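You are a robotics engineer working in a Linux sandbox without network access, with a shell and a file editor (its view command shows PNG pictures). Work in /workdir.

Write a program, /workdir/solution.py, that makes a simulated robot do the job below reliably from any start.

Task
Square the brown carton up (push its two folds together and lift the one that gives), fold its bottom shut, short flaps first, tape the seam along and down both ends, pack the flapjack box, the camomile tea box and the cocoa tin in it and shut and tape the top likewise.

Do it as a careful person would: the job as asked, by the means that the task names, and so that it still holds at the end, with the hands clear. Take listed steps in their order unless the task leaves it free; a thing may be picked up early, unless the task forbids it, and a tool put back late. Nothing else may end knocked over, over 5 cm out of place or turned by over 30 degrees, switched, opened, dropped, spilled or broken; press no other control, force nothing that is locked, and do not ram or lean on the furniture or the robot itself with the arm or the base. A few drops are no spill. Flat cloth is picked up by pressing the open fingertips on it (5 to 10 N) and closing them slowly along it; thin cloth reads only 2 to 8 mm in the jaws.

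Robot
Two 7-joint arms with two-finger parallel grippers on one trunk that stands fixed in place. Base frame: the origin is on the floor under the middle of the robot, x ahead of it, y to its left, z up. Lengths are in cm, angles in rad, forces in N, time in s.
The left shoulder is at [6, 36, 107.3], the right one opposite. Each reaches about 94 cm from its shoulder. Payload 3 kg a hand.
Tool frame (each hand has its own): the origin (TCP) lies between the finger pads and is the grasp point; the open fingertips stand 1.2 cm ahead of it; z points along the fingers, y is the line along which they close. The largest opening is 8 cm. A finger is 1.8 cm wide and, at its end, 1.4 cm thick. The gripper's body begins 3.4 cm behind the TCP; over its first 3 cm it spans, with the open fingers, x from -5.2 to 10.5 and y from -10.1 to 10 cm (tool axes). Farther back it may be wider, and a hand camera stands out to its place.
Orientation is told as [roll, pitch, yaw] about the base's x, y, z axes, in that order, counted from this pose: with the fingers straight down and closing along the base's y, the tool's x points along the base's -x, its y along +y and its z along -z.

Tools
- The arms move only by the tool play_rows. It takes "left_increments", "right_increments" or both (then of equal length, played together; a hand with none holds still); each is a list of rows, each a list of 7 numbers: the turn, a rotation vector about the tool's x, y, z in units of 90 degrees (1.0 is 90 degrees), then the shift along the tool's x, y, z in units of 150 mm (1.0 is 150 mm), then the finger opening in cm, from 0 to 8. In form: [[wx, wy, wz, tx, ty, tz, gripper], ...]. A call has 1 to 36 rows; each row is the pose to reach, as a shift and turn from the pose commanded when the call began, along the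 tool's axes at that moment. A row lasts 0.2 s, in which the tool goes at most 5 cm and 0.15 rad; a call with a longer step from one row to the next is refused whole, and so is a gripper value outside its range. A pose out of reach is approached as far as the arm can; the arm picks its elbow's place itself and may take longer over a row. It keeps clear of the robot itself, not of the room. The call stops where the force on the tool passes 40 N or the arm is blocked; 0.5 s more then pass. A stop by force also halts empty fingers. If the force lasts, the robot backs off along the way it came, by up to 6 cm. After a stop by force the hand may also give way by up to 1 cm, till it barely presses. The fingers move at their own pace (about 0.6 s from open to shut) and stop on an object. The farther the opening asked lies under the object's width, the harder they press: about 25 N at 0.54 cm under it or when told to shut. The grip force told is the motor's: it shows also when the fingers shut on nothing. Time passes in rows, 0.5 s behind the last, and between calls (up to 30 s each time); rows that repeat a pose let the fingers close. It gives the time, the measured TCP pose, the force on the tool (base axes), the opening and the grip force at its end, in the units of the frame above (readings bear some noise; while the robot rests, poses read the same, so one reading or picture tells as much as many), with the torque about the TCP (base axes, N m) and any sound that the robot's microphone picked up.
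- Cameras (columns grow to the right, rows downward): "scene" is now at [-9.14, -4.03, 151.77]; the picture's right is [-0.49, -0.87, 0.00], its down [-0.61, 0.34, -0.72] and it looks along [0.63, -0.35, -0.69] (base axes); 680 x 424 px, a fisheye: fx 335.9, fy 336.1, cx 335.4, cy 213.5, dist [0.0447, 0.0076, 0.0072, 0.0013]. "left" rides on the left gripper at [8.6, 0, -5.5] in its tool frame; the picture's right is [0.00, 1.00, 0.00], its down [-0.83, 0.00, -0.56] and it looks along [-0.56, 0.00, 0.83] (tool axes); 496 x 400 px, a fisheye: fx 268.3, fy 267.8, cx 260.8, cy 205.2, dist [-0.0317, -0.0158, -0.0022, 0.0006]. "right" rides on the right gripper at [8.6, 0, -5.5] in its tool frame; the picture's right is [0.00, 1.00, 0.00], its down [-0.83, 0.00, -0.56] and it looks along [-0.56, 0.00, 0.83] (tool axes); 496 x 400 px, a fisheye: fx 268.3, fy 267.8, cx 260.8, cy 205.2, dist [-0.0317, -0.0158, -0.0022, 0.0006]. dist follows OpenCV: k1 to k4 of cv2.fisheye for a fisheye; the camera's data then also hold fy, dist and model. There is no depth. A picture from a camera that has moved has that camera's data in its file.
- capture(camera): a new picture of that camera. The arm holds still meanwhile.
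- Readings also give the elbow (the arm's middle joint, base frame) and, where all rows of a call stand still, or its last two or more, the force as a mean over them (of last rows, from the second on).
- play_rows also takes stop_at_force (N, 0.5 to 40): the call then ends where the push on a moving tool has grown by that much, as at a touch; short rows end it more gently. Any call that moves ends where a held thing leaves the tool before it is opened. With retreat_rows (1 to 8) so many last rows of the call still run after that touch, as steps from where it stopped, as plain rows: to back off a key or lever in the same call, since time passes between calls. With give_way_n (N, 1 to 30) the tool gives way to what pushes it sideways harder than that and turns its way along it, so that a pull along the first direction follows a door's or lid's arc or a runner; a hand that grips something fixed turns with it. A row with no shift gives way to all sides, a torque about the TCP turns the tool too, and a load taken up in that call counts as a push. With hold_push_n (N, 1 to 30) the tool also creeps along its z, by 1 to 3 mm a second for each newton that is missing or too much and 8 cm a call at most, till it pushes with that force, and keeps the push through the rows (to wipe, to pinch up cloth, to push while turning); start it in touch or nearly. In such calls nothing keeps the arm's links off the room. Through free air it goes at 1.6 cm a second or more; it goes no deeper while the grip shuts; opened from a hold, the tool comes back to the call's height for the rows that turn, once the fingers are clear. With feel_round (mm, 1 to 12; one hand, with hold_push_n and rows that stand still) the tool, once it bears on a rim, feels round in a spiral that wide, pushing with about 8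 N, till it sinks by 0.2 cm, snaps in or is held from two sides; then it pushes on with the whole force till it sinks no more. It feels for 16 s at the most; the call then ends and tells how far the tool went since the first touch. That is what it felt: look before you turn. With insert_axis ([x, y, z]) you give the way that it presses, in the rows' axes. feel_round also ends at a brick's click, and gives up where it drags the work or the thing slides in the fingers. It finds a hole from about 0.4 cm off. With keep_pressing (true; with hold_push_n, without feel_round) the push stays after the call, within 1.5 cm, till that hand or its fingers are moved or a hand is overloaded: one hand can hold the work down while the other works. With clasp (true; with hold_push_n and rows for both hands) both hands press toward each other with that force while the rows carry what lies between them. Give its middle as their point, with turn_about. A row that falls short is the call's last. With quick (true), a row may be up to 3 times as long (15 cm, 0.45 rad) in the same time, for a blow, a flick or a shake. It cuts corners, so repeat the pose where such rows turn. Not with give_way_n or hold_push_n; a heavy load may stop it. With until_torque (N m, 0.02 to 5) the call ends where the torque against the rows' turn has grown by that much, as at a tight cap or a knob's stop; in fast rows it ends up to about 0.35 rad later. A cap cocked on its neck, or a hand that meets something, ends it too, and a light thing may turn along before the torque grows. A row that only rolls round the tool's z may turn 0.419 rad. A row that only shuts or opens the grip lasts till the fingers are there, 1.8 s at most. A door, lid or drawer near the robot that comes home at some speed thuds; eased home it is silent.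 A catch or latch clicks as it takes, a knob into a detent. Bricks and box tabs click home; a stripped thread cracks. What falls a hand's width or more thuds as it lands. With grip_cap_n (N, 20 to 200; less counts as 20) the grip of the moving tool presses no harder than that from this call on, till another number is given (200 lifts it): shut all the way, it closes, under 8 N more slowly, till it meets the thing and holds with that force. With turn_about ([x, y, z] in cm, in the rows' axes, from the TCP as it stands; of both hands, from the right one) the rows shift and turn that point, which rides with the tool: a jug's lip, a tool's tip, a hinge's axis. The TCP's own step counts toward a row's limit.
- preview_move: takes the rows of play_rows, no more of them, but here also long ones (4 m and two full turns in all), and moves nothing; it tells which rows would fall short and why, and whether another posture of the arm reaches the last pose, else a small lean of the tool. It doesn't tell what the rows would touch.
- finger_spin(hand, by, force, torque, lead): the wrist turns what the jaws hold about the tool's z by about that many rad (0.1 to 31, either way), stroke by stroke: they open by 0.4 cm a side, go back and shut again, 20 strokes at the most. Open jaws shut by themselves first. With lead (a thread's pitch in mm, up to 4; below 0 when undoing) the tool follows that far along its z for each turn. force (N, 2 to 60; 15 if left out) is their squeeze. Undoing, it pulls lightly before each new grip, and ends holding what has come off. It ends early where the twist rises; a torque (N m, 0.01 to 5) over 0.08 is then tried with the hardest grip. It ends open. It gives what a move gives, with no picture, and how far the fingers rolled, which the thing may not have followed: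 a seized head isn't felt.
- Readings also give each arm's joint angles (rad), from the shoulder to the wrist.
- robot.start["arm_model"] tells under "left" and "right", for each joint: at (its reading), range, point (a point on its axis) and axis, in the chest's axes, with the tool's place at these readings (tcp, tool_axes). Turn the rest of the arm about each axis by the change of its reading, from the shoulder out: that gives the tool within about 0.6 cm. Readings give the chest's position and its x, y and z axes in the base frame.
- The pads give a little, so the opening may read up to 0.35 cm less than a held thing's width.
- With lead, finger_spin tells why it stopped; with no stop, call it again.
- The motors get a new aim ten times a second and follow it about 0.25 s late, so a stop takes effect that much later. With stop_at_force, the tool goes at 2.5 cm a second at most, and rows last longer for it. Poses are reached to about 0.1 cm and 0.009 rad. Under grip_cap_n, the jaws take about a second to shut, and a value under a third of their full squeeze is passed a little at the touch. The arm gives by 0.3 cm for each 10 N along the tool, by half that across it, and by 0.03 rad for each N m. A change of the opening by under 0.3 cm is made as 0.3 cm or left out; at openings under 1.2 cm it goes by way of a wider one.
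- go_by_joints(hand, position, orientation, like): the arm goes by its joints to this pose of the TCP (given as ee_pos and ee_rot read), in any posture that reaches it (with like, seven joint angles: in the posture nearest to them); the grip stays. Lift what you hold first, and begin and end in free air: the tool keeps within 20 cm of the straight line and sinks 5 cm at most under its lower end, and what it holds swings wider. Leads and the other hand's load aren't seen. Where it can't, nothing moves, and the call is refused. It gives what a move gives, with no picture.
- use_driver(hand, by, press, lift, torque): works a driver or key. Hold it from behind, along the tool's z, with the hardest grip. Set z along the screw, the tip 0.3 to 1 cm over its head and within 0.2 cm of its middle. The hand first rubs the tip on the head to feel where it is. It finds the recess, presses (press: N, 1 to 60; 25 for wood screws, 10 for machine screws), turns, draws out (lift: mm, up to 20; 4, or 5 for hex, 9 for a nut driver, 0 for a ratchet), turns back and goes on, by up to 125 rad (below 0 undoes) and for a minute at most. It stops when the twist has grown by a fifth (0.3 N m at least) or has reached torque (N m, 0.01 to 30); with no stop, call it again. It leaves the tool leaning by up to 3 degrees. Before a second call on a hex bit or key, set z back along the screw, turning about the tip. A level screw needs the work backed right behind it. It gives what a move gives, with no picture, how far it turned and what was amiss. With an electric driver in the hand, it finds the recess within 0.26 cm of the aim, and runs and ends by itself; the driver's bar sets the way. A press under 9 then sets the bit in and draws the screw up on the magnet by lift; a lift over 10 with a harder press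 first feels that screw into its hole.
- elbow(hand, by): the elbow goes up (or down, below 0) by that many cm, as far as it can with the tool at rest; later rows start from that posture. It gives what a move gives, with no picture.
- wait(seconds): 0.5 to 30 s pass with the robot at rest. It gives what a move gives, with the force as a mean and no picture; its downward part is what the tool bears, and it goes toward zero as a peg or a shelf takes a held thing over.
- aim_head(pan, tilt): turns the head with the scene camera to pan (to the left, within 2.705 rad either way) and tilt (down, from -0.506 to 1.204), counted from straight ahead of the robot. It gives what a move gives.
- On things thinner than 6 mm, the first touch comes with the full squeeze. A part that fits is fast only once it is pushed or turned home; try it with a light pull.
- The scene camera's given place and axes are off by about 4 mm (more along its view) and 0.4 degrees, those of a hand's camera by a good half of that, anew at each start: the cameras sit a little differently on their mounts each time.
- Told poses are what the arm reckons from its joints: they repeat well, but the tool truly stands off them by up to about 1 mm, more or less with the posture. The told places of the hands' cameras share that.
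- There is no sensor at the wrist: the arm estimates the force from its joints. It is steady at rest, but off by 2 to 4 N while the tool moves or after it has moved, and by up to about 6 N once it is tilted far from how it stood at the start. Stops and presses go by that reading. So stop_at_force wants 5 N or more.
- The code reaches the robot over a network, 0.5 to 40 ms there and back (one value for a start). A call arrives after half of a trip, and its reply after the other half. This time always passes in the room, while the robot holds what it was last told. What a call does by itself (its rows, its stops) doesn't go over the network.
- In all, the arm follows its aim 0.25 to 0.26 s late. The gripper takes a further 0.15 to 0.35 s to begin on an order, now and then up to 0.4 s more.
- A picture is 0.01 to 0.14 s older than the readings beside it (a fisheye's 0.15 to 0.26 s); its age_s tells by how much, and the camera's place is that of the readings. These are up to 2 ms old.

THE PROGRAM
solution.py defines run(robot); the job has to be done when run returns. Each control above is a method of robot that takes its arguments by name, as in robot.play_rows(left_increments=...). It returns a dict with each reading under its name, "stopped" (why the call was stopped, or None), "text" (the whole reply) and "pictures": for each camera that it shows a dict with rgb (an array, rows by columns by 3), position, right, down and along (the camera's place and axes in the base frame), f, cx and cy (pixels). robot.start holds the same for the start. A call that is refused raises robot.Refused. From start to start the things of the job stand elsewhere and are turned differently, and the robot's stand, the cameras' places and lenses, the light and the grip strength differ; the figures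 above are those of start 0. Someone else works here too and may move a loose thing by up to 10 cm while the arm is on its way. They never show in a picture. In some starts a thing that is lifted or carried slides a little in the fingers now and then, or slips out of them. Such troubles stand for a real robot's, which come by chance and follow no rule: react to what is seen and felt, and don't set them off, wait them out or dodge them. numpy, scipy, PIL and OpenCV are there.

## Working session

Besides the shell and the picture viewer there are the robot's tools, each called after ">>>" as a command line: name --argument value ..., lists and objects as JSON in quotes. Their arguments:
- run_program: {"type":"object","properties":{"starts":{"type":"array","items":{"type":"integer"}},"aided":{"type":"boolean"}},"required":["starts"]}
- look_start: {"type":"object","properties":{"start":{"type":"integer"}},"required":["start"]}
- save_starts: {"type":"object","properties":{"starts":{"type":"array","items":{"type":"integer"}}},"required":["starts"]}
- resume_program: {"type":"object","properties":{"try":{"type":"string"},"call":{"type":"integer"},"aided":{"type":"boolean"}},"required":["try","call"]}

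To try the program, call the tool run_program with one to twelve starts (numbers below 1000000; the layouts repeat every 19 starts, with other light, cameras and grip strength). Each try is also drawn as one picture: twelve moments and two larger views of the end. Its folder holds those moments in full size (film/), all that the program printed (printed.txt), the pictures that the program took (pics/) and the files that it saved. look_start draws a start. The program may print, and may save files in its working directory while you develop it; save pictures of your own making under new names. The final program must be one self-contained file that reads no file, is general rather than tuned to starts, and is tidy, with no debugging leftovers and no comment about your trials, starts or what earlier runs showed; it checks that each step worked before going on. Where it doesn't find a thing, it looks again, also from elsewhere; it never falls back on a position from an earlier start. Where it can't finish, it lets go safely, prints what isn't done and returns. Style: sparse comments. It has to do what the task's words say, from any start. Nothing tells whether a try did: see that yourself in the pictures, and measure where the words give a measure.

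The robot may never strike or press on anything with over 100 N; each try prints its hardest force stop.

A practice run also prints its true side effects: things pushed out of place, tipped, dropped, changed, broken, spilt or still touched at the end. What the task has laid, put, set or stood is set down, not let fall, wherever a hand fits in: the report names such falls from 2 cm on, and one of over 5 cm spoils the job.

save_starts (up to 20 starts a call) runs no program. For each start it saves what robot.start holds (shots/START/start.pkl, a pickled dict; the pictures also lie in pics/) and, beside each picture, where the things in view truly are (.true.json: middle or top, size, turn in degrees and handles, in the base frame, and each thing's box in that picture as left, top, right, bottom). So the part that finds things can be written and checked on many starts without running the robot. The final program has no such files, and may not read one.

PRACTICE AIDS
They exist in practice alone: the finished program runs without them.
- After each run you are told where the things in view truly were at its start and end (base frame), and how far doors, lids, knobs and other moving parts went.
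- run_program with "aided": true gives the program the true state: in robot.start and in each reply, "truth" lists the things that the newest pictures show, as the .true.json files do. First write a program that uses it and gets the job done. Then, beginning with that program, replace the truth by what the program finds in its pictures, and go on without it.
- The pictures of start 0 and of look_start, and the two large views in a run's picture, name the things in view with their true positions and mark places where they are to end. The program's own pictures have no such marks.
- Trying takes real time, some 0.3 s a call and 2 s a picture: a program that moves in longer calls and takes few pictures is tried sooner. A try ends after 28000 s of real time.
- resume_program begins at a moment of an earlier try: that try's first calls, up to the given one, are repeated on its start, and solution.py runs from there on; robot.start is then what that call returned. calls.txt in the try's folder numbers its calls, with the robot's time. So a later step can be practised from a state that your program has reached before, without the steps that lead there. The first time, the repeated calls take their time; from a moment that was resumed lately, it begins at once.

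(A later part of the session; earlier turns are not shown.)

```bash
cd /workdir; cat src/d_job.py | sed -n 1,520p
```

```text
LOOK_SIDE = {'left': 110, 'right': -70}
LOOK_JOINTS = {'left': (0.2, -0.2, 0.1, 2.3, 0.5, 0.8, -1.2), 'right': (-0.1, 0.35, 0.25, 1.6, 0.35, 1.3, -1.9)}
GUN_JOINTS = (-0.25, 0.7, 0, 1.6, 0, 0.9, 0)
REST_JOINTS = (0, 0, 0, 2, 0, 1.1, 0)
EDGE_JOINTS = (0, 0.55, 0.3, 1.6, 0.6, 1.3, -2.1)
FLIP_JOINTS = (-0.45, 0.7, 0.55, 2.35, 2.1, 1.2, -3.1)
SURVEY = {'left': Pose(V(58, 12, 113), down(0), 8.0), 'right': Pose(V(58, -42, 113), down(0), 8.0)}
LOOKOUTS = [('left', SURVEY['left']), ('right', SURVEY['right']),
            ('left', Pose(V(72, 22, 110), down(-80), 8.0)), ('right', Pose(V(72, -24, 110), down(80), 8.0)),
            ('left', Pose(V(56, 36, 110), down(0), 8.0))]
ASIDE = {'left': Pose(V(56, 26, 106), down(-30), 8.0), 'right': Pose(V(56, -42, 108), down(0), 8.0)}
SEAM_YAW = -28
GUN_READY = Gun(V(66, -44, TABLE), -100)
GUN_HEIGHT, GUN_PITCH, ROLLER = 2.9, 14, V(-18.2, -3.6, 0)
FAR_END = {BOTTOM_UP: ((-5, -70), (-3.5, -74), (-2, -78), (-0.1, -82)),
           UPRIGHT: ((-4.5, -65), (-3.6, -68), (-2.4, -72), (-1, -77), (-0.1, -80))}
# The short wall's angle; the push; the left tool's tilt, height and shift; the right tool's tilt, radius and shift.
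SQUARING = V((6, 1.1, 9, 0.43, 0, 15, 15, 0), (13, 1.0, 9, 0.43, 0, 15, 15, 0), (20, 0.9, 9, 0.43, 0, 15, 15, 0),
             (30, 0.7, 15, 0.65, 0, 15, 15, 0), (45, 0.5, 28, 1.1, 0.2, 15, 14.8, 0.2),
             (60, 0.3, 40, 1.45, 0.3, 15, 14.6, 0.3), (75, 0.2, 47, 1.7, 0, 20, 14.4, 0.35),
             (85, 0.1, 56, 2.8, 0, 20, 14.3, 0.35), (92, 0.1, 61, 3.4, -0.3, 20, 14.2, 0.35))
# The hand's pitch, its offset along the thing, and its offset from the seam.
PACKING = {TIN: (22, 0.0, 1.3), TEA: (17, 1.3, 1.3), FLAPJACK: (10, 0.0, 0.0)}
PACKING_DEPTH = 0.3


def hand_points(pose):
    half = pose.gap / 2
    points = [(0.9, half, 1.2), (-0.9, half, 1.2), (0.9, half + 1.4, 1.2), (-0.9, half + 1.4, 1.2),
              (0, half + 2.6, -2.4), (1.8, 10.1, -3.4), (-1.8, 10.1, -3.4), (1.8, 5, -3.4), (-1.8, 5, -3.4),
              (-5.2, 1.7, -4.2), (10.3, 1.3, -5), (7.7, 1.3, -4.5), (4, 4, -12), (-4, 4, -12)]
    points = np.array(points)
    return pose.p + np.vstack([points, points * V(1, -1, 1)]) @ pose.R.T


def clearance(hand, pose, blocks):
    points, wrist = hand_points(pose), wrist_at(hand, pose)
    gaps = [min(b.distance(points).min(), b.distance(wrist) - 7) for b in blocks]
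    return min(gaps + [points[:, 2].min() - TABLE + 0.5])


def can_take(hand, pose):
    middle = MIDDLE_YAW[hand]
    return spare_reach(hand, pose) > 1 and abs(wrap(yaw_of(pose.R), middle) - middle) < 140


def edge_press(angle):
    """How far to press on a flap's edge so that it follows the fingertip."""
    return np.interp(angle, (0, 8, 20, 40, 55, 82), (0.4, 0.5, 0.5, 0.35, 0.25, 0.1))


def gun_pose(roller, across, lean):
    """The hand's pose for a place of the gun's roller; at lean 0 the gun hangs straight down."""
    R = rot(across, -lean) @ frame(across, Z)
    return Pose(roller - R @ ROLLER, R @ rot(Y, GUN_PITCH))


def roller_at(pose):
    return pose.p + pose.R @ rot(Y, -GUN_PITCH) @ ROLLER


def gun_raised(gun, angle):
    """The hand's pose with the gun's tail raised and its nose still on the table."""
    co, si = cs(angle)
    return Pose(gun.point(0, 0, 19.4 * si + GUN_HEIGHT * co + (0.3 if angle else 0)),
                down(gun.yaw, angle + GUN_PITCH))


class Job:
    def __init__(self, robot):
        self.robot, self.arms, self.eyes = robot, Arms(robot), Eyes()
        self.items, self.inside, self.tints, self.lookouts, self.nudges = {}, {}, {}, list(LOOKOUTS), 0
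        self.front = self.left_edge = self.carton = self.gun = self.gun_home = self.work = None

    # Looking

    def go(self, high=104, **poses):
        """Rises, goes across and comes down."""
        ways = {}
        for hand, pose in poses.items():
            now = self.arms.aim[hand]
            ways[hand] = [now.at(max(now.p[2], high)), pose.at(max(pose.p[2], high)), pose]
        self.arms.travel(**ways)

    def look_pose(self, hand, around):
        side = toward(LOOK_SIDE[hand])
        return Pose(at_height(around + side * 20, 108.6), leaning(side, 25), 8.0)

    def stand_back(self, hands=HANDS):
        poses = {h: self.look_pose(h, self.work) for h in hands}
        self.go(**poses)
        for h in hands:
            if np.abs(self.arms.joints(h) - LOOK_JOINTS[h]).max() > 0.6:
                self.arms.repose(h, poses[h], LOOK_JOINTS[h])

    def view(self, camera):
        view = View(self.arms.picture(camera), self.arms, self.tints.get(camera))
        self.tints.setdefault(camera, view.tint)
        return view

    def search(self, what, recognise, hands=HANDS):
        for hand, pose in self.lookouts:
            if hand in hands:
                self.go(**{hand: pose})
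                found = recognise(self.view(hand))
                if found:
                    return found
        raise Trouble(f'the {what} is not to be seen')

    def see_carton(self, *stances, hands=HANDS):
        self.stand_back(hands)
        self.views = [self.view(h) for h in hands]
        self.carton = self.eyes.carton(self.views, self.carton, stances) or self.search(
            'carton', lambda view: self.eyes.carton([*self.views, view], self.carton, stances, 2), hands)
        return self.carton

    def survey(self):
        self.robot.aim_head(pan=-0.15, tilt=0.72)
        self.go(**SURVEY)
        views = [self.view(h) for h in HANDS]
        self.front, self.left_edge = self.eyes.table_edges(views)
        self.work = V(max(self.front + 9.5, 62), -3, TABLE)
        self.carton = self.eyes.flat_carton(views) or self.search('carton', lambda v: self.eyes.flat_carton([v]))
        self.gun = self.eyes.gun(views[1]) or self.search('tape gun', self.eyes.gun)
        for name in SIZES:
            self.items[name] = self.eyes.item(views[0], name) or self.find_item(name)

    # The things to pack

    def find_item(self, name):
        self.items[name] = self.search(name, lambda view: self.eyes.item(view, name))
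        return self.items[name]

    def see_item(self, name):
        self.items[name] = self.eyes.item(self.view('left'), name) or self.find_item(name)
        return self.items[name]

    def obstacles(self, name):
        others = [item for other, item in self.items.items() if other != name]
        return others + (self.carton.blocks() if self.carton.stance != LYING else [])

    def plan_hold(self, item, grips, depth):
        """The best hold on an item among (pitch, offset toward the camera), or None."""
        gap = min(8.0, item.size[1] + 2.6)
        holds = []
        for yaw in range(-180, 180, 30) if item.round else (item.yaw, item.yaw + 180):
            for pitch, offset in grips:
                if abs(offset) > item.size[0] / 2 - 2:
                    continue
                spot = item.place - toward(yaw) * offset + Z * (item.size[2] - depth)
                pose = Pose(spot, down(yaw, pitch), gap)
                room = clearance('left', pose, self.obstacles(item.name))
                cost = abs(pitch) / 15 + abs(offset) / 2 + abs(wrap(yaw + 70)) / 150 - min(room, 2)
                cost += np.linalg.norm(turn_between(pose.R, self.arms.aim['left'].R)) / 6
                if room > 0.4 and can_take('left', pose):
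                    holds.append((-cost, pose))
        return best(holds)[1] if holds else None

    def take(self, name, grips, depth, high):
        """Grips an item after a last look from just above it; gives None if no hold suits."""
        for _ in range(5):
            before = self.items[name]
            plan = self.plan_hold(before, grips, depth)
            if not plan:
                return None
            self.go(high, left=plan + Z * 9)
            item = self.see_item(name)
            plan = self.plan_hold(item, grips, depth)
            if plan and apart(item.place, before.place) < 2.5 and abs(wrap(item.yaw - before.yaw, 0, 180)) < 20:
                now = self.arms.aim['left']
                above = apart(plan.p, now.p) < 5 and np.linalg.norm(turn_between(plan.R, now.R)) < 0.6
                self.go(TABLE if above else high, left=plan + Z * 5)
                self.arms.approach('left', plan)
                self.arms.grip('left', item.size[1], 0.9, force=20)
                return plan
            self.lookouts.append(self.lookouts.pop(0))
        raise Trouble(f'the {name} does not stay put')

    def rake(self, name, high):
        """Draws an item that no hold reaches toward the arm, with the fingertips on its top."""
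        for again in (True, False):
            item = self.items[name]
            way = unit(at_height(SHOULDER['left'] - item.place, 0))
            if self.carton.stance != LYING and apart(item.place, self.carton.place) < 25:
                way = unit(item.place - self.carton.place)
            ends = [item.place + toward(item.yaw) * k * (item.size[0] / 2 - 2.5) for k in (0, 0.5, -0.5, 1, -1)]
            poses = [tip_at(p + Z * item.size[2], leaning(way, 38), 0.9, 1.0) for p in ends]
            pose = next((p for p in poses if spare_reach('left', p) > 0), None)
            pose = pose or max(poses, key=lambda p: spare_reach('left', p))
            if again:
                self.go(high, left=pose + Z * 8 + way * 3)
                self.see_item(name)
        self.go(pose.p[2] + 6, left=pose + Z * 1.2)
        self.arms.move('left', pose - Z * 0.25, step=0.3)
        self.arms.move('left', pose - Z * 0.25 + way * 9, step=1.2)
        self.items[name] = replace(self.items[name], place=self.items[name].place + way * 8)
        self.arms.travel(left=[pose + way * 9 + Z * 10])
        self.see_item(name)

    def slots(self):
        return [V(max(self.front + 7, 56) + 9.5 * k, min(self.left_edge - 8.5, 33), TABLE) for k in range(3)]

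    def park(self, name, high):
        grips = [(pitch, offset) for pitch in (0, -12, -25, 20) for offset in (0, 3, -3)]
        for _ in range(3):
            hold = self.take(name, grips, 1.5, high)
            if hold:
                break
            self.rake(name, high)
        require(hold, f'the {name} is out of reach')
        self.set_aside(name, hold)

    def set_down(self, goal, gap):
        """Lowers what the left hand holds till it rests, and lets go."""
        rests = self.arms.touch('left', goal, 14, 0.3) or self.arms.touch('left', goal - Z * 1.2, 6)
        require(rests, 'nothing bears the load')
        self.arms.release('left', gap)

    def set_aside(self, name, hold):
        item, others = self.items[name], self.obstacles(name)
        spread = np.linspace(-7, 7, 8)[:, None] * Y
        slot = min(self.slots(), key=lambda s: apart(s, item.place) + 100 * sum(
            b.distance(s + spread).min() < 5 for b in others))
        turn = rot(Z, -90 - yaw_of(hold.R))
        goal = Pose(slot + turn @ (hold.p - item.place) + Z * 0.1, turn @ hold.R)
        route = np.linspace(item.place, slot, 12)
        lift = Z * max([3.5] + [b.size[2] + 1.5 for b in others if b.distance(route).min() < 8])
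        shut = hold.opened(0.0)
        self.arms.play({'left': self.arms.unwound('left', [shut + lift, goal + lift])}, step=3)
        self.set_down(goal, hold.gap)
        self.items[name] = replace(item, place=slot, yaw=90)
        self.arms.travel(left=[goal + Z * 9])

    def clear_table(self):
        """Sets the three things down in a row at the left, out of the carton's way."""
        self.go(right=ASIDE['right'])
        for _ in range(9):
            waiting = [item for item in self.items.values() if min(apart(item.place, s) for s in self.slots()) > 2]
            if not waiting:
                return
            item = min(waiting, key=lambda i: -i.place[1] + 50 * (not self.plan_hold(i, [(0, 0), (-25, 0)], 1.5)))
            try:
                self.park(item.name, 88)
            except Trouble as trouble:
                self.recover(trouble)
                self.find_item(item.name)
        raise Trouble('the table is not clear')

    # Squaring the carton up

    def see_flat(self):
        middle = self.carton.place + self.carton.along * 7.5
        self.go(90, left=ASIDE['left'], right=Pose(at_height(middle - X * 6, 106), down(0), 8.0))
        self.carton = (self.eyes.flat_carton([self.view('right')]) or
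                       self.search('carton', lambda view: self.eyes.flat_carton([view])))
        return self.carton

    def slide_flat(self):
        """Slides the flat carton to where both hands reach its folds."""
        gun_side = max(self.gun.point(7.6, 2.5)[1] + 5.4, self.gun.point(-11)[1], self.gun.point(19)[1])
        goal = Carton(LYING, V(66, np.clip(gun_side + 33, -10, -5), TABLE), -94)

        def pressing(flat, along, height, swing=90, pitch=0):
            return tip_at(flat.place + flat.along * along + Z * height, down(flat.yaw + swing, pitch),
                          0.9 if pitch else 0, 3.0)

        for _ in range(6):
            flat = self.see_flat()
            if apart(flat.place, goal.place) < 2.5 and abs(flat.yaw - goal.yaw) < 3.5:
                return flat
            reach = next((k for k in (21, 18, 15) if (flat.place + flat.along * k)[0] > self.front + 3), 12)
            spots, end = {'left': (-6, 0.55, -36 - (flat.yaw + goal.yaw) / 2, -18), 'right': (reach, 0.9)}, goal
            if spare_reach('left', pressing(flat, *spots['left'])) < 2:
                middle = flat.place + flat.along * 7.5
                shift = V(min(0, 65 - middle[0]), goal.place[1] - 7.5 - middle[1], 0)
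                ends = [replace(flat, place=flat.place + shift + V(-0.3, 1, 0) * k) for k in range(12)]
                end = next((e for e in ends if spare_reach('left', pressing(e, *spots['left'])) > 4), ends[-1])
                spots = {'right': (7.5, 0.9)}
            stages = [replace(flat, place=flat.place + (end.place - flat.place) * k,
                              yaw=flat.yaw + (end.yaw - flat.yaw) * k) for k in np.linspace(0, 1, 9)]
            ways = {h: [pressing(stage, *spot) for stage in stages] for h, spot in spots.items()}
            self.go(90, **{h: w[0] + Z * 1.5 for h, w in ways.items()})
            self.arms.play({h: w[:1] for h, w in ways.items()}, step=0.4)
            self.arms.play(ways, step=1.5, turn=0.06)
            self.arms.play({h: [w[-1] + Z * 3] for h, w in ways.items()})
            self.carton = end
        raise Trouble('the flat carton does not slide into place')

    def push_folds(self, tube):
        """Pushes the two folds together and follows the one that rises."""
        A, c, a = self.arms, tube.place, tube.along
        left_fold, hinge = c - a * HALF_LENGTH, c + a * HALF_LENGTH + Z * BOARD

        def squeezing(angle, slack=0.0):
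            push, tilt, height, shift, right_tilt, radius, right_shift = (
                np.interp(angle, SQUARING[:, 0], column) for column in SQUARING.T[1:])
            co, si = cs(angle)
            return (tip_at(left_fold + a * (push + shift - slack) + Z * height, leaning(-a, tilt, False), 0.9, 4.0),
                    tip_at(hinge + a * (radius * co + right_shift - push + slack) + Z * (radius * si - 0.15 * co),
                           leaning(a, right_tilt, False), 0.9, 4.0))

        first = tube.skew if tube.skew > 8 else 2
        left, right = squeezing(first, 2.2)
        self.go(94, left=left + Z * 2, right=right + Z * 2)
        A.both([left], [right], step=0.5)
        self.carton = replace(tube, skew=30)
        A.both(*zip(squeezing(first)), step=0.3)
        require(A.force('left') @ a - A.force('right') @ a < -8 or first > 8, 'the fingers missed the folds')
        for angle in SQUARING[SQUARING[:, 0] > first, 0]:
            A.both(*zip(squeezing(angle)), step=min(1.0, angle / 15), turn=0.06)
        A.move('left', A.aim['left'] - a * 3 + Z * 5)

    def fold_first_flap(self, tube):
        """Holds the open tube down and folds a short bottom flap in, which keeps it square."""
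        A, c, a, b = self.arms, tube.place, tube.along, tube.across
        press = tip_at(c - a * 7 + Z * 15.35, down(heading(b)), gap=6.0)
        A.travel(left=[A.aim['left'].at(96) - a * 5, press + Z * 4 - a * 5, press + Z * 1.2])
        A.move('left', press - Z * 0.6, step=0.4)
        require(A.force('left')[2] > 7, 'the carton did not open')
        A.move('right', A.aim['right'] + Z * 3 + a * 3, step=1)

        def pushing(angle, radius, swing):
            co, si = cs(angle)
            fingers = b * cs(swing)[1] - a * cs(swing)[0]
            stand_off = BOARD + 1.4 * abs(cs(angle - swing)[1])
            point = c + a * 10.65 - b * 5.2 + Z * 10 - (b * co + a * si) * radius + (a * co - b * si) * stand_off
            return tip_at(point, frame(fingers, Z))

        start = pushing(-15, 5.5, 0)
        A.travel(right=[A.aim['right'].at(96) + a * 10, start + Z * 10 + a * 4, start])
        stroke = [pushing(*w) for w in ((10, 5.5, 0), (30, 5.5, 5), (50, 5.5, 10), (70, 5, 18), (90, 4.5, 25))]
        A.move('right', *stroke, pushing(96, 4.2, 30), step=1.0)
        A.move('left', press + Z * 3, step=0.6)
        A.move('right', *stroke[::-1], start + a * 6, step=1.5)
        self.carton = replace(tube, skew=87)

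    def stand_up(self, tube):
        """Pinches a corner of the upper bottom flap and tips the tube onto its top flaps."""
        A = self.arms
        lying = np.column_stack([tube.along, tube.across, Z])
        standing = np.column_stack([-Y, -Z, X])
        co, si = cs(tube.skew)
        middle = tube.place + tube.along * 7.5 * co + Z * (7.5 * si + 0.2)
        corner, fingers = V(8.5 + 7.5 * co, -11.5, 7.5 * si + BOARD), frame(V(-1, 1, 0), V(-1, -1, 0))
        pinch = Pose(middle + lying @ corner, lying @ fingers, 4.0)
        self.go(left=ASIDE['left'].at(110))
        self.go(right=Pose(pinch.p + tube.along * 12 + Z * 8, down(-90, 45), 4.0))
        A.travel(right=[Pose(pinch.p + tube.along * 10 - tube.across * 3, frame(-tube.along, Z)),
                        pinch - pinch.R[:, 2] * 6])
        A.move('right', pinch, step=1)
        A.grip('right', BOARD, 0.2)
        goal, ways = V(66, -10, TABLE), []
        for share in np.linspace(0, 1, 10):
            R = blend(np.eye(3), standing @ lying.T, share) @ lying
            height = 13.05 * abs(R[2, 1]) + 7.7 * abs(R[2, 2]) + 1.0 + 1.5 * share
            ways.append(Pose(at_height(middle + (goal - middle) * share, TABLE + height) + R @ corner, R @ fingers))
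        self.carton = Carton(BOTTOM_UP, goal, -90)
        A.move('right', *ways, step=2, turn=0.09)
        A.touch('right', ways[-1] - Z * 2.5, 12, 0.3)
        A.release('right', 4.0)
        A.travel(right=[A.aim['right'] - ways[-1].R[:, 2] * 7])

    def square_up(self):
        for _ in range(6):
            tube = self.slide_flat() if self.carton.skew < 8 else self.see_carton(LYING, BOTTOM_UP)
            if tube.stance == BOTTOM_UP:
                return
            if tube.skew > 72:
                self.stand_up(tube)
            else:
                self.push_folds(tube)
                self.fold_first_flap(tube)
        raise Trouble('the carton does not stand')

    def bring_to_place(self, box):
        """Turns and slides the open carton by a long flap to where both arms can work on it."""
        A = self.arms
        for _ in range(4):
            turn = wrap(SEAM_YAW - box.yaw)
            if apart(box.place, self.work) < 1.8 and abs(turn) < 3.5:
                return box
            angle = box.flaps['right']
            pinch = Pose(box.flap_point('right', angle, FLAP - 1.2, BOARD / 2),
                         rot(box.along, -angle * (abs(angle) > 5)) @ down(box.yaw), 4.0)
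            self.go(left=ASIDE['left'].at(110))
            self.go(106, right=pinch - pinch.R[:, 2] * 4)
            A.move('right', pinch, step=1.5)
            A.grip('right', BOARD, 0.2)
            ways = [Pose(box.place + (self.work - box.place) * k + rot(Z, turn * k) @ (pinch.p - box.place),
                         rot(Z, turn * k) @ pinch.R) for k in np.linspace(0, 1, 7)]
            self.carton = replace(box, place=self.work, yaw=SEAM_YAW)
            A.move('right', *[w + Z * 0.3 for w in ways], ways[-1], step=2, turn=0.1)
            A.release('right', 4.0)
            A.travel(right=[ways[-1] + Z * 6])
            box = self.see_carton(box.stance)
        raise Trouble('the carton does not stay in its place')

    # Folding

    def fold_short_flap(self, box, side):
        """Starts the flap by its edge, then bends it well in, since it springs back."""
        hand = 'right' if side == 'far' else 'left'
        out, beside = box.outward(side), box.outward(hand)
        R = leaning(beside, -8)

        def by_edge(angle, press):
            return tip_at(box.flap_point(side, angle, FLAP, 0.25) + beside * 3.3 - Z * press, R, -0.9)

        def by_face(angle, press):
            corner = 1.4 * np.clip((90 - angle) / 5, -1, 1)
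            spot = box.flap_point(side, angle, 4.5 + corner) + out * corner
            return tip_at(spot + beside * 3.3 - Z * press, R, -0.9)

        rest, high = box.flaps[side], box.rim + 13
        self.go(**{OTHER[hand]: ASIDE[OTHER[hand]].at(110)})
        if rest < 25:
            self.go(high, **{hand: by_edge(rest, -1.2)})
            self.arms.move(hand, *[by_edge(a, edge_press(a)) for a in np.linspace(rest, 92, 12)], step=0.6)
            back = ((75, 0), (55, 0), (40, -0.3), (30, -1))
            self.arms.move(hand, *[by_edge(*w) for w in back], by_face(30, -0.5), step=1.5)
        else:
            self.go(high, **{hand: by_face(min(rest, 50) - 8, -1)})
        self.arms.move(hand, *[by_face(a, 0.15) for a in (45, 55, 70, 85, 95, 108, 122)], step=0.7)
        self.arms.move(hand, *[by_face(a, 0) for a in (105, 95, 85, 70, 55)], by_face(55, -9), step=1.5)

    def bend_out(self, box, angle):
        """Bends both long flaps outward at once, so that the carton stays where it is."""
        def bending(side, angle):
            return tip_at(box.flap_point(side, angle, 6, 0), leaning(box.outward(side), 8), 0.9, 6.0)

        first = {h: np.clip(1.4 * box.flaps[h] + 5, 10, 26) for h in HANDS}
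        self.go(**{h: bending(h, first[h]) + Z * 3 for h in HANDS})
        self.arms.play({h: [bending(h, a) for a in np.linspace(first[h], angle, 7)] for h in HANDS}, step=0.8)
        self.arms.play({h: [bending(h, min(angle + k, 8)) for k in (20, 40, 60)] for h in HANDS}, step=1.0)
        return self.see_carton(box.stance)

    def fold_short_flaps(self, box):
        waiting = ['far', 'near']
        for _ in range(5):
            if max(box.long_flaps) > (4 if box.stance == UPRIGHT else 11):
                box = self.bring_to_place(self.bend_out(box, -38))
            self.fold_short_flap(box, waiting.pop(0))
            box = self.see_carton(box.stance)
            waiting = waiting or [side for side in ('far', 'near') if box.flaps[side] < 47]
            if not waiting:
                return box
        raise Trouble('a short flap does not stay folded')

    def seam_hold(self, box, press, gap=2.5):
        spot = at_height(box.place - box.along * 7.5, box.rim + BOARD - press)
        return tip_at(spot, down(box.yaw, -40), 0.9, gap)

    def press_seam(self, box):
        for press in (0.65, 0.9, 1.15):
            self.arms.move('left', self.seam_hold(box, press), step=0.3)
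            if self.arms.force('left')[2] > 22:
                break
        require(self.arms.force('left')[2] > 10, 'the long flaps are not held')

    def fold_long_flaps(self, box):
        """Folds both long flaps over the short ones by their edges; the left hand then holds the seam shut."""
        A, s, t = self.arms, box.along, box.across

        def right_at(angle, press, radius=FLAP):
            spot = box.flap_point('right', angle, radius) + s * 7 - Z * press
            return tip_at(spot, leaning(-t, 30), 0.9 * np.clip((angle - 65) / 10, 0, 1))

        def left_at(angle, press):
            return tip_at(box.flap_point('left', angle, FLAP, 0.25) - s * 7.5 - Z * press, down(box.yaw, -40), 0.9)

        def press_edge(hand, pose_at, last):
            first = box.flaps[hand]
            self.go(box.rim + 13, **{hand: pose_at(first, -1.2)})
            A.move(hand, pose_at(first, 0.4), step=0.4)
            A.move(hand, *[pose_at(a, edge_press(a)) for a in np.linspace(first, max(first, last), 8)], step=0.5)

        if box.flaps['right'] < 30:
            shorts = tip_at(at_height(box.place + t * 3.2, box.rim - 2.5), down(box.yaw - 90), gap=8.0)
            lead = s * 0.8 * (int(box.flaps['near'] > 66) - int(box.flaps['far'] > 66))
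            self.go(box.rim + 13, left=shorts + lead + Z * 8)
            A.move('left', shorts + lead + Z * 5.7, shorts + Z * 2.5, step=1)
            A.move('left', shorts, step=0.5)
            press_edge('right', right_at, 42)
            A.move('left', shorts + Z * 4, step=0.7)
            A.travel(left=[shorts + Z * 13, shorts + Z * 15 + t * 9 - s * 4])
        else:
            press_edge('right', right_at, 42)
        A.move('right', *[right_at(max(a, box.flaps['right']), 0.3) for a in (54, 65)], step=0.6)
        press_edge('left', left_at, 55)
        A.move('right', right_at(77, 0.3, 6.4), right_at(90, 0.3, 5.4), step=0.6)
        A.move('left', left_at(70, 0.15), left_at(82, 0.1), self.seam_hold(box, 0.1, 0.0), step=0.6)
        A.move('left', self.seam_hold(box, 0.1))
        self.press_seam(box)
        A.move('right', A.aim['right'] + Z * 3, A.aim['right'] + Z * 12 - t * 12, step=2)

    # The tape gun

    def awkward(self, gun):
        """Whether the gun stands on edge, or its tail lies too near the carton or out of reach."""
        hold = self.tail_hold(gun, GUN_READY)[0]
        return (gun.on_edge or clearance('right', hold, self.carton.blocks()) < 1.5 or
                hold.p[0] > 86 or spare_reach('right', hold) < 0)

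    def see_gun(self, pose):
        """Looks at the gun from above a pose, or failing that from afar."""
        gun = None
        if pose:
            hover = pose.opened(8.0) + Z * 14
            self.go(100, right=ASIDE['right'].at(104))
            self.arms.repose('right', hover.at(100), GUN_JOINTS)
            self.arms.travel(right=[hover])
            gun = self.eyes.gun(self.view('right'))
        self.gun = gun or self.search('tape gun', self.eyes.gun, ['right'])
        return self.gun

    def plan_poke(self, start, end):
        """The easiest way for the right fingertips from one point to another, as (ease, first pose, last pose)."""
        carton, gun = self.carton.blocks(), self.gun.blocks()

        def plan(R):
```

```bash
cd /workdir; sed -n 520,975p src/d_job.py; cat src/e_run.py
```

```text
        def plan(R):
            lowest = R[:, :2] @ (np.clip(-4 * R[2, :2], -1, 1) * (0.9, 1.4))
            first, last = tip_at(start - lowest, R), tip_at(end - lowest, R)
            room = min(clearance('right', first, carton), clearance('right', last, carton),
                       clearance('right', first, gun) + 1, spare_reach('right', first + Z * 4),
                       spare_reach('right', last), 2)
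            return min(room, 6 * room) - abs(wrap(yaw_of(R) - 20)) / 200 - R[2, 2], first, last

        return best(plan(rot(toward(side + 90), tilt) @ down(yaw)) for side in (-175, -140, -105, -70)
                    for tilt in (0, 15, 30, 42) for yaw in range(-75, 166, 15))

    def hover(self, pose):
        require(spare_reach('right', pose) > -1, 'the tape gun is out of reach')
        self.go(100, right=pose + Z * 4 - pose.R[:, 2] * 10)
        self.arms.travel(2, right=[pose + Z * 4, pose + Z * 1.5])

    def rake_gun(self):
        """Draws a flat gun toward open table with the fingertips on its plate or handle."""
        A, gun = self.arms, self.gun
        spots = [gun.point(k, 1, 5.5) for k in (7.6, 3, 11)] if gun.tilt else [gun.point(k, 0, 4.6) for k in (-2, -8)]
        stroke = at_height(GUN_READY.point(0) + X * 4 - spots[0], 0)
        stroke = unit(stroke) * np.clip(np.linalg.norm(stroke), 6, 22)
        plans = [self.plan_poke(spot, spot + stroke) for spot in np.roll(spots, 1 - self.nudges, 0)]
        first = (plans[0] if plans[0][0] > 0 else best(plans))[1]
        self.hover(first)
        require(A.touch('right', first - Z * 1.8), 'the fingers missed the tape gun')
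        press = A.aim['right'] - Z * 0.4
        self.gun = replace(gun, place=gun.place + stroke)
        A.move('right', press, press + stroke, step=1.2)
        A.travel(right=[A.aim['right'] + Z * 10])

    def lean_gun_over(self):
        """Grips the roll of a gun that stands on edge and leans it till it falls flat; gives whether there is room."""
        A, gun, carton = self.arms, self.gun, self.carton.blocks()

        def plan(side, R):
            foot = gun.point(7.6) + toward(gun.yaw + side) * 2.6
            arm = gun.point(7.6, 0, 5.7) - R[:, 2] * 3.4 - foot
            turns = [rot(toward(gun.yaw), -side * k / 8) for k in range(5)]
            ways = [Pose(foot + turn @ arm, turn @ R, 8.0) for turn in turns]
            ends = ways[0], ways[-1] - ways[-1].R[:, 2] * 4
            room = min(*(min(clearance('right', e, carton), spare_reach('right', e) - 2) for e in ends),
                       clearance('right', ways[0], gun.blocks()[1:]), ways[-1].p[0] - self.front - 4)
            ease = min(room, 1.5) + (side == gun.tilt) - abs(wrap(yaw_of(R) - 30)) / 90
            return (ease, ways) if room > 0.5 else (-np.inf, None)

        ways = best(plan(side, down(gun.yaw + swing, pitch))
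                    for side in (90, -90) for swing in (0, 180) for pitch in (-25, 25, 35))[1]
        if not ways:
            return False
        self.go(100, right=ways[0] - ways[0].R[:, 2] * 5 + Z * 2)
        A.approach('right', ways[0])
        A.grip('right', 5.3, 0.9, force=20)
        A.move('right', *[way.opened(0.0) for way in ways], step=1.5, turn=0.1)
        A.release('right')
        self.gun = None
        clear = ways[-1] - ways[-1].R[:, 2] * 5
        A.travel(2, right=[clear, clear + Z * 10])
        return True

    def topple_gun(self):
        """Pushes a gun that stands on edge toward open table, where it may tip over."""
        top = self.gun.point(7.6, 0, 10.9)
        onward = unit(at_height(GUN_READY.point(0, 4) - top, 0))

        def plan(angle):
            way, broadside = toward(self.gun.yaw + angle), abs(cs(angle)[1])
            ease, first, last = self.plan_poke(top - way * (8.5 - 3 * broadside) - Z * 2.8, top + way * 4)
            return ease + 4 * broadside + 1.5 * way @ onward, first, last

        _, first, last = best(map(plan, range(0, 360, 30)))
        self.hover(first)
        self.arms.approach('right', first)
        self.gun = None
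        self.arms.move('right', last, step=0.8)
        self.arms.travel(right=[last + Z * 10])

    def tail_hold(self, gun, goal):
        turn = np.clip(wrap(goal.yaw - gun.yaw), -135, 135)
        yaws = [wrap(gun.yaw + k, MIDDLE_YAW['right']) for k in (0, 180)]
        yaw = min(yaws, key=lambda y: max(abs(y - 45), abs(y + turn - 45), 150))
        return Pose(gun.point(-6, 0, GUN_HEIGHT), down(yaw, -10 if yaw == yaws[0] else 10), 6.0), turn

    def drag_gun(self, goal):
        A, gun = self.arms, self.gun
        hold, turn = self.tail_hold(gun, goal)
        self.go(88, right=hold + Z * 5)
        A.approach('right', hold)
        A.grip('right', 2.25, 0.4)
        ways = []
        for share in np.linspace(0, 1, 9)[1:]:
            self.gun = replace(gun, place=gun.place + (goal.place - gun.place) * share, yaw=gun.yaw + turn * share)
            ways.append(Pose(self.gun.point(-6, 0, GUN_HEIGHT), rot(Z, turn * share) @ hold.R))
        A.move('right', *ways, step=2, turn=0.1)
        A.release('right', 6.0)
        A.travel(right=[ways[-1] + Z * 8])

    def flip_gun(self):
        """Lets the gun swing down from its tail, turns it about its length and lays it down again."""
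        A, gun = self.arms, self.gun

        def raised(angle, spin, lift=0.0):
            co, si = cs(angle)
            return Pose(gun.point(19.4 - 28.7 * co, 0, 28.7 * si + 2.6 * co + lift),
                        down(gun.yaw, -30) @ rot(Z, -spin))

        hold = raised(0, 0).opened(5.0)
        A.travel(right=[hold + Z * 5])
        A.approach('right', hold)
        A.grip('right', 2.25, 0.4, force=20)
        A.move('right', *[raised(a, 0) for a in range(10, 61, 10)], raised(60, 0, 4), step=2.5)
        A.move('right', *[raised(60, spin, 4) for spin in (60, 120, 180)])
        A.move('right', *[raised(a, 180) for a in range(60, -1, -10)], step=2)
        A.release('right', 5.0)
        self.gun = Gun(gun.place, gun.yaw)
        A.travel(right=[A.aim['right'] + Z * 10])

    def bring_gun(self, goal):
        for _ in range(14):
            gun = self.gun or self.see_gun(None)
            ready = gun.lies_at(GUN_READY)
            pose = gun_raised(gun, 0) if ready else self.tail_hold(gun, goal)[0]
            gun = self.see_gun(None if self.awkward(gun) else pose)
            self.gun_home = self.gun_home or gun
            target = GUN_READY if gun.tilt else goal
            self.nudges += self.awkward(gun)
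            if gun.on_edge:
                if self.nudges % 3 == 0 or not self.lean_gun_over():
                    self.topple_gun()
            elif self.awkward(gun):
                self.rake_gun()
            elif not gun.lies_at(target):
                self.drag_gun(target)
            elif ready and gun.tilt:
                self.flip_gun()
            elif ready or target is self.gun_home:
                return gun
        raise Trouble('the tape gun does not come to its place')

    def take_gun(self):
        A, gun = self.arms, self.bring_gun(GUN_READY)
        hold = gun_raised(gun, 0).opened(6.0)
        A.travel(right=[hold + Z * 4])
        A.approach('right', hold)
        A.grip('right', 2.25, 0.4)
        self.gun = None
        A.move('right', *[gun_raised(gun, a) for a in (5, 15, 25, 35, 45, 55)], step=2, turn=0.1)

    def lay_gun_down(self, headroom):
        """Takes the gun away over the carton, so that it stays above the table, and lays it down nose first."""
        A, box = self.arms, self.carton
        s, t, roller = box.along, box.across, roller_at(A.aim['right'])
        ways = [gun_raised(GUN_READY, a) for a in (55, 45, 35, 25, 15, 5, 0)]
        if (roller - box.place) @ t > -11:
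            tail = A.aim['right'].R @ rot(Y, -GUN_PITCH) @ X
            lean = np.clip(np.degrees(np.arctan2(-tail @ s, tail @ Z)), -50, 36)
            clear, high = roller + s * np.clip((roller - box.place) @ s, -2, 2), box.rim + headroom
            A.move('right', gun_pose(clear, t, lean), gun_pose(at_height(clear, high), t, lean / 4),
                   gun_pose(at_height(box.place + s * 4 - t * 15, high), t, 0), step=3)
        A.move('right', ways[0] + Z * 2, ways[0], step=3, turn=0.1)
        A.move('right', *ways[1:], step=2, turn=0.1)
        A.release('right', 6.0)
        self.gun = GUN_READY
        A.travel(right=[ways[-1] + Z * 12])

    def fetch_gun(self, stance):
        """Brings the gun to the far end while the left hand goes on holding the seam."""
        A, hold = self.arms, self.arms.aim['left']
        for _ in range(6):
            box = self.see_carton(stance, hands=['right'])
            require(box.taped or box.flaps['right'] > 62, 'the long flaps are not shut')
            try:
                self.take_gun()
                s, t = box.along, box.across
                end = at_height(box.place + s * 15, box.rim - 0.8)
                A.move('right', gun_pose(at_height(end - t * 22, TABLE + 9), t, 0), gun_pose(end - t * 13, t, -30),
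                       step=3, turn=0.1)
                require(self.eyes.gun_sits_well(self.view('right'), A.measured('right')), 'the tape gun has slid')
                A.move('right', gun_pose(end, t, -30), step=3)
                return box
            except Trouble as trouble:
                self.recover(trouble, ['right'])
                A.move('left', hold)
        raise Trouble('the tape gun cannot be held')

    def run_tape(self, box):
        """Rolls tape up the far end, along the seam and down the near end, and cuts it."""
        A, s, t = self.arms, box.along, box.across
        top = at_height(box.place, box.rim + 0.22)

        def pose(along, height, lean):
            return gun_pose(top + s * along + Z * height, t, lean)

        def roll(*ways, step=0.5, turn=0.06):
            """Gives whether tape was heard to come off the roll."""
            A.move('right', *[pose(*w) for w in ways], step=step, turn=turn)
            lag = roller_at(A.measured('right')) - roller_at(A.aim['right'])
            require(abs(lag @ s) < 0.9, 'the roller is stuck')
            return A.heard('rip')

        def feel(axis, *way):
            """Finds a face with the roller; the arm's giving under a light press confirms the touch."""
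            deepest, gives = pose(*way), 0.0
            require(A.touch('right', deepest, 5, 0.1), 'the roller missed the carton')
            while gives < 0.2:
                require((A.aim['right'].p - deepest.p) @ axis > -0.4, 'the roller missed the carton')
                A.move('right', A.aim['right'] - axis * 0.35)
                gives = (A.measured('right').p - A.aim['right'].p) @ axis
            return (roller_at(A.aim['right']) - top) @ axis + gives - 0.3

        climb = FAR_END[box.stance]
        roll((14, *climb[0]), step=2, turn=0.12)
        A.sync('right')
        wall = feel(s, 10.6, *climb[0])
        require(wall < 13.5, 'the tape gun has slid')
        runs = [roll((wall, height, lean)) for height, lean in climb]
        roll(*[(wall - 0.85 + 0.95 * cs(a)[0], 1.05 * cs(a)[1], lean) for a, lean in ((30, -58), (60, -28), (90, 0))])
        roll((wall - 1.45, 1.5, 2), (wall - 2.2, 2.0, 2))
        level = feel(Z, wall - 2.2, -0.6, 2)
        runs += [roll((along, level, 2)) for along in (wall - 2.2, 7.5, 3)]
        require(any(runs), 'no tape comes off the gun')

        # The tape holds the flaps now, so the left hand makes way and holds the carton by its edge.
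        edges = [tip_at(top + t * 6.3 - s * swing / 10, leaning(toward(box.yaw + 90 + swing), 48), 0.9, 4.0)
                 for swing in (0, 8, 16, 24)]
        edge = next((e for e in edges if spare_reach('left', e) > 5), edges[-1])
        A.move('left', A.aim['left'] + Z * 3, A.aim['left'] + Z * 11 - s * 3 + t * 7, step=1.5)
        with suppress(self.robot.Refused):
            A.repose('left', edge + Z * 10 + t * 3 - s * 3, EDGE_JOINTS)
        A.travel(left=[edge + Z * 5 + t * 3 - s * 3, edge + Z * 0.6])
        A.move('left', edge - Z * 0.95, step=0.3)
        roll((-4, level, 2), step=0.8)
        roll((-10.5, level, 2), step=0.8)
        roll((-12.3, level + 0.15, 2))
        roll((-13.5, level + 0.15, 20), (-13.9, -1.1, 82), step=1, turn=0.12)
        wall = -feel(-s, -10.8, -1.1, 82)
        roll((wall, -1.1, 82), (wall, -4.8, 82))
        for lean in (60, 45, 38, 32, 26):
            if not A.heard('snap'):
                roll((wall, -4.8, lean))
        roll((wall - 2, -4.8, 36), step=1, turn=0.12)
        A.both([edge + Z * 8 + t * 3 - s * 3], [pose(wall - 2, 3, 10)], step=2)

    def hold_shut(self, box):
        if max(box.long_flaps) < 25 and min(box.flaps['far'], box.flaps['near']) < 47:
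            box = self.fold_short_flaps(self.bring_to_place(box))
        if box.flaps['right'] < 25:
            box = self.bring_to_place(box)
        require(apart(box.place, self.work) < 15 and abs(box.yaw - SEAM_YAW) < 30, 'the carton is too far out of place')
        if not box.shut:
            return self.fold_long_flaps(box)
        self.go(box.rim + 13, left=self.seam_hold(box, -4))
        self.press_seam(box)

    def sealed(self, box):
        """Checks the tape, looking more squarely at the ends where in doubt."""
        for hand, swing in (('right', -20), ('left', 160)):
            if box.shut and self.eyes.untaped(self.views, box):
                side = toward(box.yaw + swing)
                self.go(**{hand: within_reach(hand, Pose(at_height(box.place + side * 18, box.rim + 12),
                                                         leaning(side, 0), 8.0))})
                self.views.append(self.view(hand))
        return box.shut and not self.eyes.untaped(self.views, box)

    def seal(self, stance):
        for _ in range(4):
            if not self.gun:
                self.bring_gun(GUN_READY)
            box = self.see_carton(stance)
            if self.sealed(box):
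                return
            self.hold_shut(box)
            self.run_tape(self.fetch_gun(stance))
            self.lay_gun_down(3.5)
        raise Trouble('the tape does not hold')

    # Turning over and packing

    def turn_over(self):
        """Clasps the carton between the hands and rolls it end over end."""
        A, box = self.arms, self.see_carton(*{BOTTOM_UP, self.carton.stance})
        if box.stance == UPRIGHT:
            return

        def clasp(angle, stand_off, lift=0.0):
            co, si = cs(angle)
            share = angle / 180
            t = toward(box.yaw + (SEAM_YAW - box.yaw) * share + 90)
            height = max(11.5 * co, -7.35 * co) + 11.35 * si + lift
            middle = box.place + (self.work - box.place) * share + Z * height
            pivot = leaning(rot(Z, 12 * (1 - share) * (box.yaw < SEAM_YAW - 4)) @ t, 60)
            return (tip_at(middle + t * (7.85 + stand_off), pivot, -0.9),
                    tip_at(middle - t * (7.85 + stand_off), frame(t, -Z) @ rot(Z, angle), gap=8.0))

        def play(*states, **options):
            pairs = [clasp(*state) for state in states]
            A.both([p[0] for p in pairs], [p[1] for p in pairs], **options)

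        left, right = clasp(0, 2.5)
        self.go(right=ASIDE['right'])
        A.repose('right', right - box.across * 10 + Z * 14, FLIP_JOINTS)
        A.travel(left=[left + Z * 12, left], right=[right + Z * 2 - box.across * 2, right], step=3)
        play((0, 0.5), (0, -0.35), step=0.5)
        require(A.force('left') @ box.across > 3 and A.force('right') @ box.across < -3, 'the carton is not clasped')
        self.carton = Carton(UPRIGHT, self.work, SEAM_YAW)
        play(*[(angle, -0.35, 0.8) for angle in range(0, 181, 5)])
        play((180, -0.35), step=0.4)
        play((180, 3), step=1)
        left, right = clasp(180, 6)
        A.travel(left=[left + Z * 22], right=[right + Z * 22 - self.carton.across * 6])
        A.repose('right', self.look_pose('right', self.work), LOOK_JOINTS['right'])

    def spread_flaps(self):
        """Bends the long top flaps out of the way."""
        box = self.see_carton(UPRIGHT)
        if min(box.long_flaps) > -25:
            box = self.bring_to_place(box)
        box = self.bend_out(box, -110)
        require(max(box.long_flaps) < -40, 'the top flaps are not spread')

    def raise_flaps(self):
        """Pushes the spread flaps nearly upright again, from both sides at once."""
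        pushes = dict.fromkeys(HANDS, 8)
        for _ in range(5):
            box = self.see_carton(UPRIGHT)
            if min(box.long_flaps) > -18:
                return

            def pushing(side, angle):
                spot = box.flap_point(side, angle, FLAP) - Z * 1.2 if angle < 0 else box.flap_point(side, angle, 6.3)
                return tip_at(spot, leaning(box.outward(side), max(angle, 0)), -0.9)

            pushes = {h: pushes[h] + 7 * (box.flaps[h] <= -18) for h in HANDS}
            self.go(box.rim + 13, **{h: pushing(h, box.flaps[h]) + box.outward(h) * 2 for h in HANDS})
            strokes = {h: [pushing(h, a) for a in np.linspace(box.flaps[h], pushes[h], 10)] for h in HANDS}
            self.arms.play(strokes, step=0.8)
            self.arms.play({h: [pushing(h, -25) + box.outward(h) * 2] for h in HANDS}, step=1.5)
        raise Trouble('the top flaps do not come up')

    def put_in(self, name):
        A, box = self.arms, self.see_carton(UPRIGHT)
        s, t = box.along, box.across
        self.go(right=ASIDE['right'])
        pitch, offset, aside = PACKING[name]
        hold = self.take(name, [(pitch, offset)], PACKING_DEPTH, 99)
        if not hold:
            self.park(name, 99)
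            hold = self.take(name, [(pitch, offset)], PACKING_DEPTH, 99)
        require(hold, f'the {name} cannot be taken')
        width, height = self.items[name].size[1], self.items[name].size[2] - PACKING_DEPTH
        R, middle = down(box.yaw - 90, pitch), box.place + t * aside
        under = [i.place[2] + i.size[2] for i in self.inside.values() if i.distance(middle) < 2.6]
        goal = Pose(at_height(middle + s * 0.3, max(under + [TABLE + 0.5]) + height), R, 0.0)
        ways = [hold.opened(0.0) + Z * 2, (goal + t * 24).at(90), (goal + t * 20).at(97), goal.at(97)]
        A.play({'left': A.unwound('left', ways)})
        A.sync('left')

        # The hand is nearly as long as the carton, so it has to lean to reach an end.
        def leant(angle, lift=0.0):
            co, si = cs(angle)
            spot = middle - s * 4.3 * (angle / 35) ** 1.5 + Z * (0.9 + height * co + width / 2 * si + lift)
            return Pose(spot, rot(t, angle) @ R)

        if name == TIN or name == TEA and under:
            A.move('left', goal.at(91), leant(0, 1.5 + 5.6 * bool(under)), step=1.5)
            A.move('left', *[leant(a, 0.8 + (35 - a) / 4 * bool(under)) for a in (12, 24, 35)], leant(35),
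                   step=0.6, turn=0.08)
            A.release('left')
            A.move('left', leant(35, 3), leant(18, 3.5), leant(0, 4), step=1, turn=0.1)
        else:
            A.move('left', goal.at(91), goal + Z * 1.5, step=1.5)
            self.set_down(goal, width + 1.2)
        A.move('left', A.aim['left'].at(101), step=2)

    def look_inside(self, name):
        box = self.carton
        self.go(102, left=Pose(at_height(box.place + box.across * 1.3, 102), down(box.yaw - 90, 10), 8.0))
        return self.eyes.packed(self.view('left'), name, box)

    def pack(self):
        for name in PACKING:
            for _ in range(6):
                if name in self.inside:
                    break
                try:
                    self.put_in(name)
                except Trouble as trouble:
                    self.recover(trouble)
                packed = self.look_inside(name)
                if packed:
                    self.inside[name] = packed
                    del self.items[name]
                else:
                    self.find_item(name)
            require(name in self.inside, f'the {name} is not in the carton')

    def put_gun_back(self):
        self.go(left=ASIDE['left'])
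        self.bring_gun(self.gun_home)
        self.go(**ASIDE)

    def recover(self, trouble, hands=HANDS):
        """Puts down what is held, opens the hands and backs them off."""
        print('Trouble:', trouble)
        A = self.arms
        A.sync(*hands)

        def unload():
            if 'right' in hands and A.held['right'] and not self.gun:
                self.lay_gun_down(9)

        def lower():
            for h in hands:
                if A.held[h]:
                    A.touch(h, A.aim[h].at(TABLE + 1.5), 6, 0.3)

        def let_go():
            A.held.update(dict.fromkeys(hands, 0.0))
            A.play({h: [A.aim[h].opened(min(8.0, A.width(h) + 1.5))] for h in hands})

        def back_off():
            A.play({h: [A.aim[h] - A.aim[h].R[:, 2] * 2 + Z * 3] for h in hands if A.aim[h].p[2] < 104}, step=1.5)
            A.play({h: [within_reach(h, A.aim[h].at(max(A.aim[h].p[2], 90)))] for h in hands}, step=2)

        def straighten():
            for h in hands:
                if A.aim[h].R[2, 2] > -0.6 or A.joints(h)[5] < 0:
                    with suppress(Trouble):
                        A.travel(**{h: [A.aim[h].at(max(A.aim[h].p[2], 106))]})
                    A.repose(h, ASIDE[h].at(110), REST_JOINTS)

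        for action in (unload, lower, let_go, back_off, straighten):
            with suppress(Trouble, self.robot.Refused):
                action()

    def attempt(self, step):
        for _ in range(6):
            try:
                step()
                return True
            except Exception as trouble:
                self.recover(trouble)
        return False

    def steps(self):
        return [('look round', self.survey), ('clear the table', self.clear_table),
                ('square the carton up', self.square_up),
                ('shut and tape the bottom', lambda: self.seal(BOTTOM_UP)),
                ('turn the carton over', self.turn_over), ('open its top', self.spread_flaps),
                ('pack the three things', self.pack), ('raise the top flaps', self.raise_flaps),
                ('shut and tape the top', lambda: self.seal(UPRIGHT)),
                ('put the tape gun back', self.put_gun_back)]


def run(robot):
    job = Job(robot)
    steps = job.steps()
    while steps and job.attempt(steps[0][1]):
        steps.pop(0)
    if not steps:
        print('The carton is packed and taped.')
        return
    print('Not done:', '; '.join(name for name, _ in steps))
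    if job.gun_home and len(steps) > 1:
        job.attempt(job.put_gun_back)
    job.attempt(lambda: job.go(**ASIDE))
```

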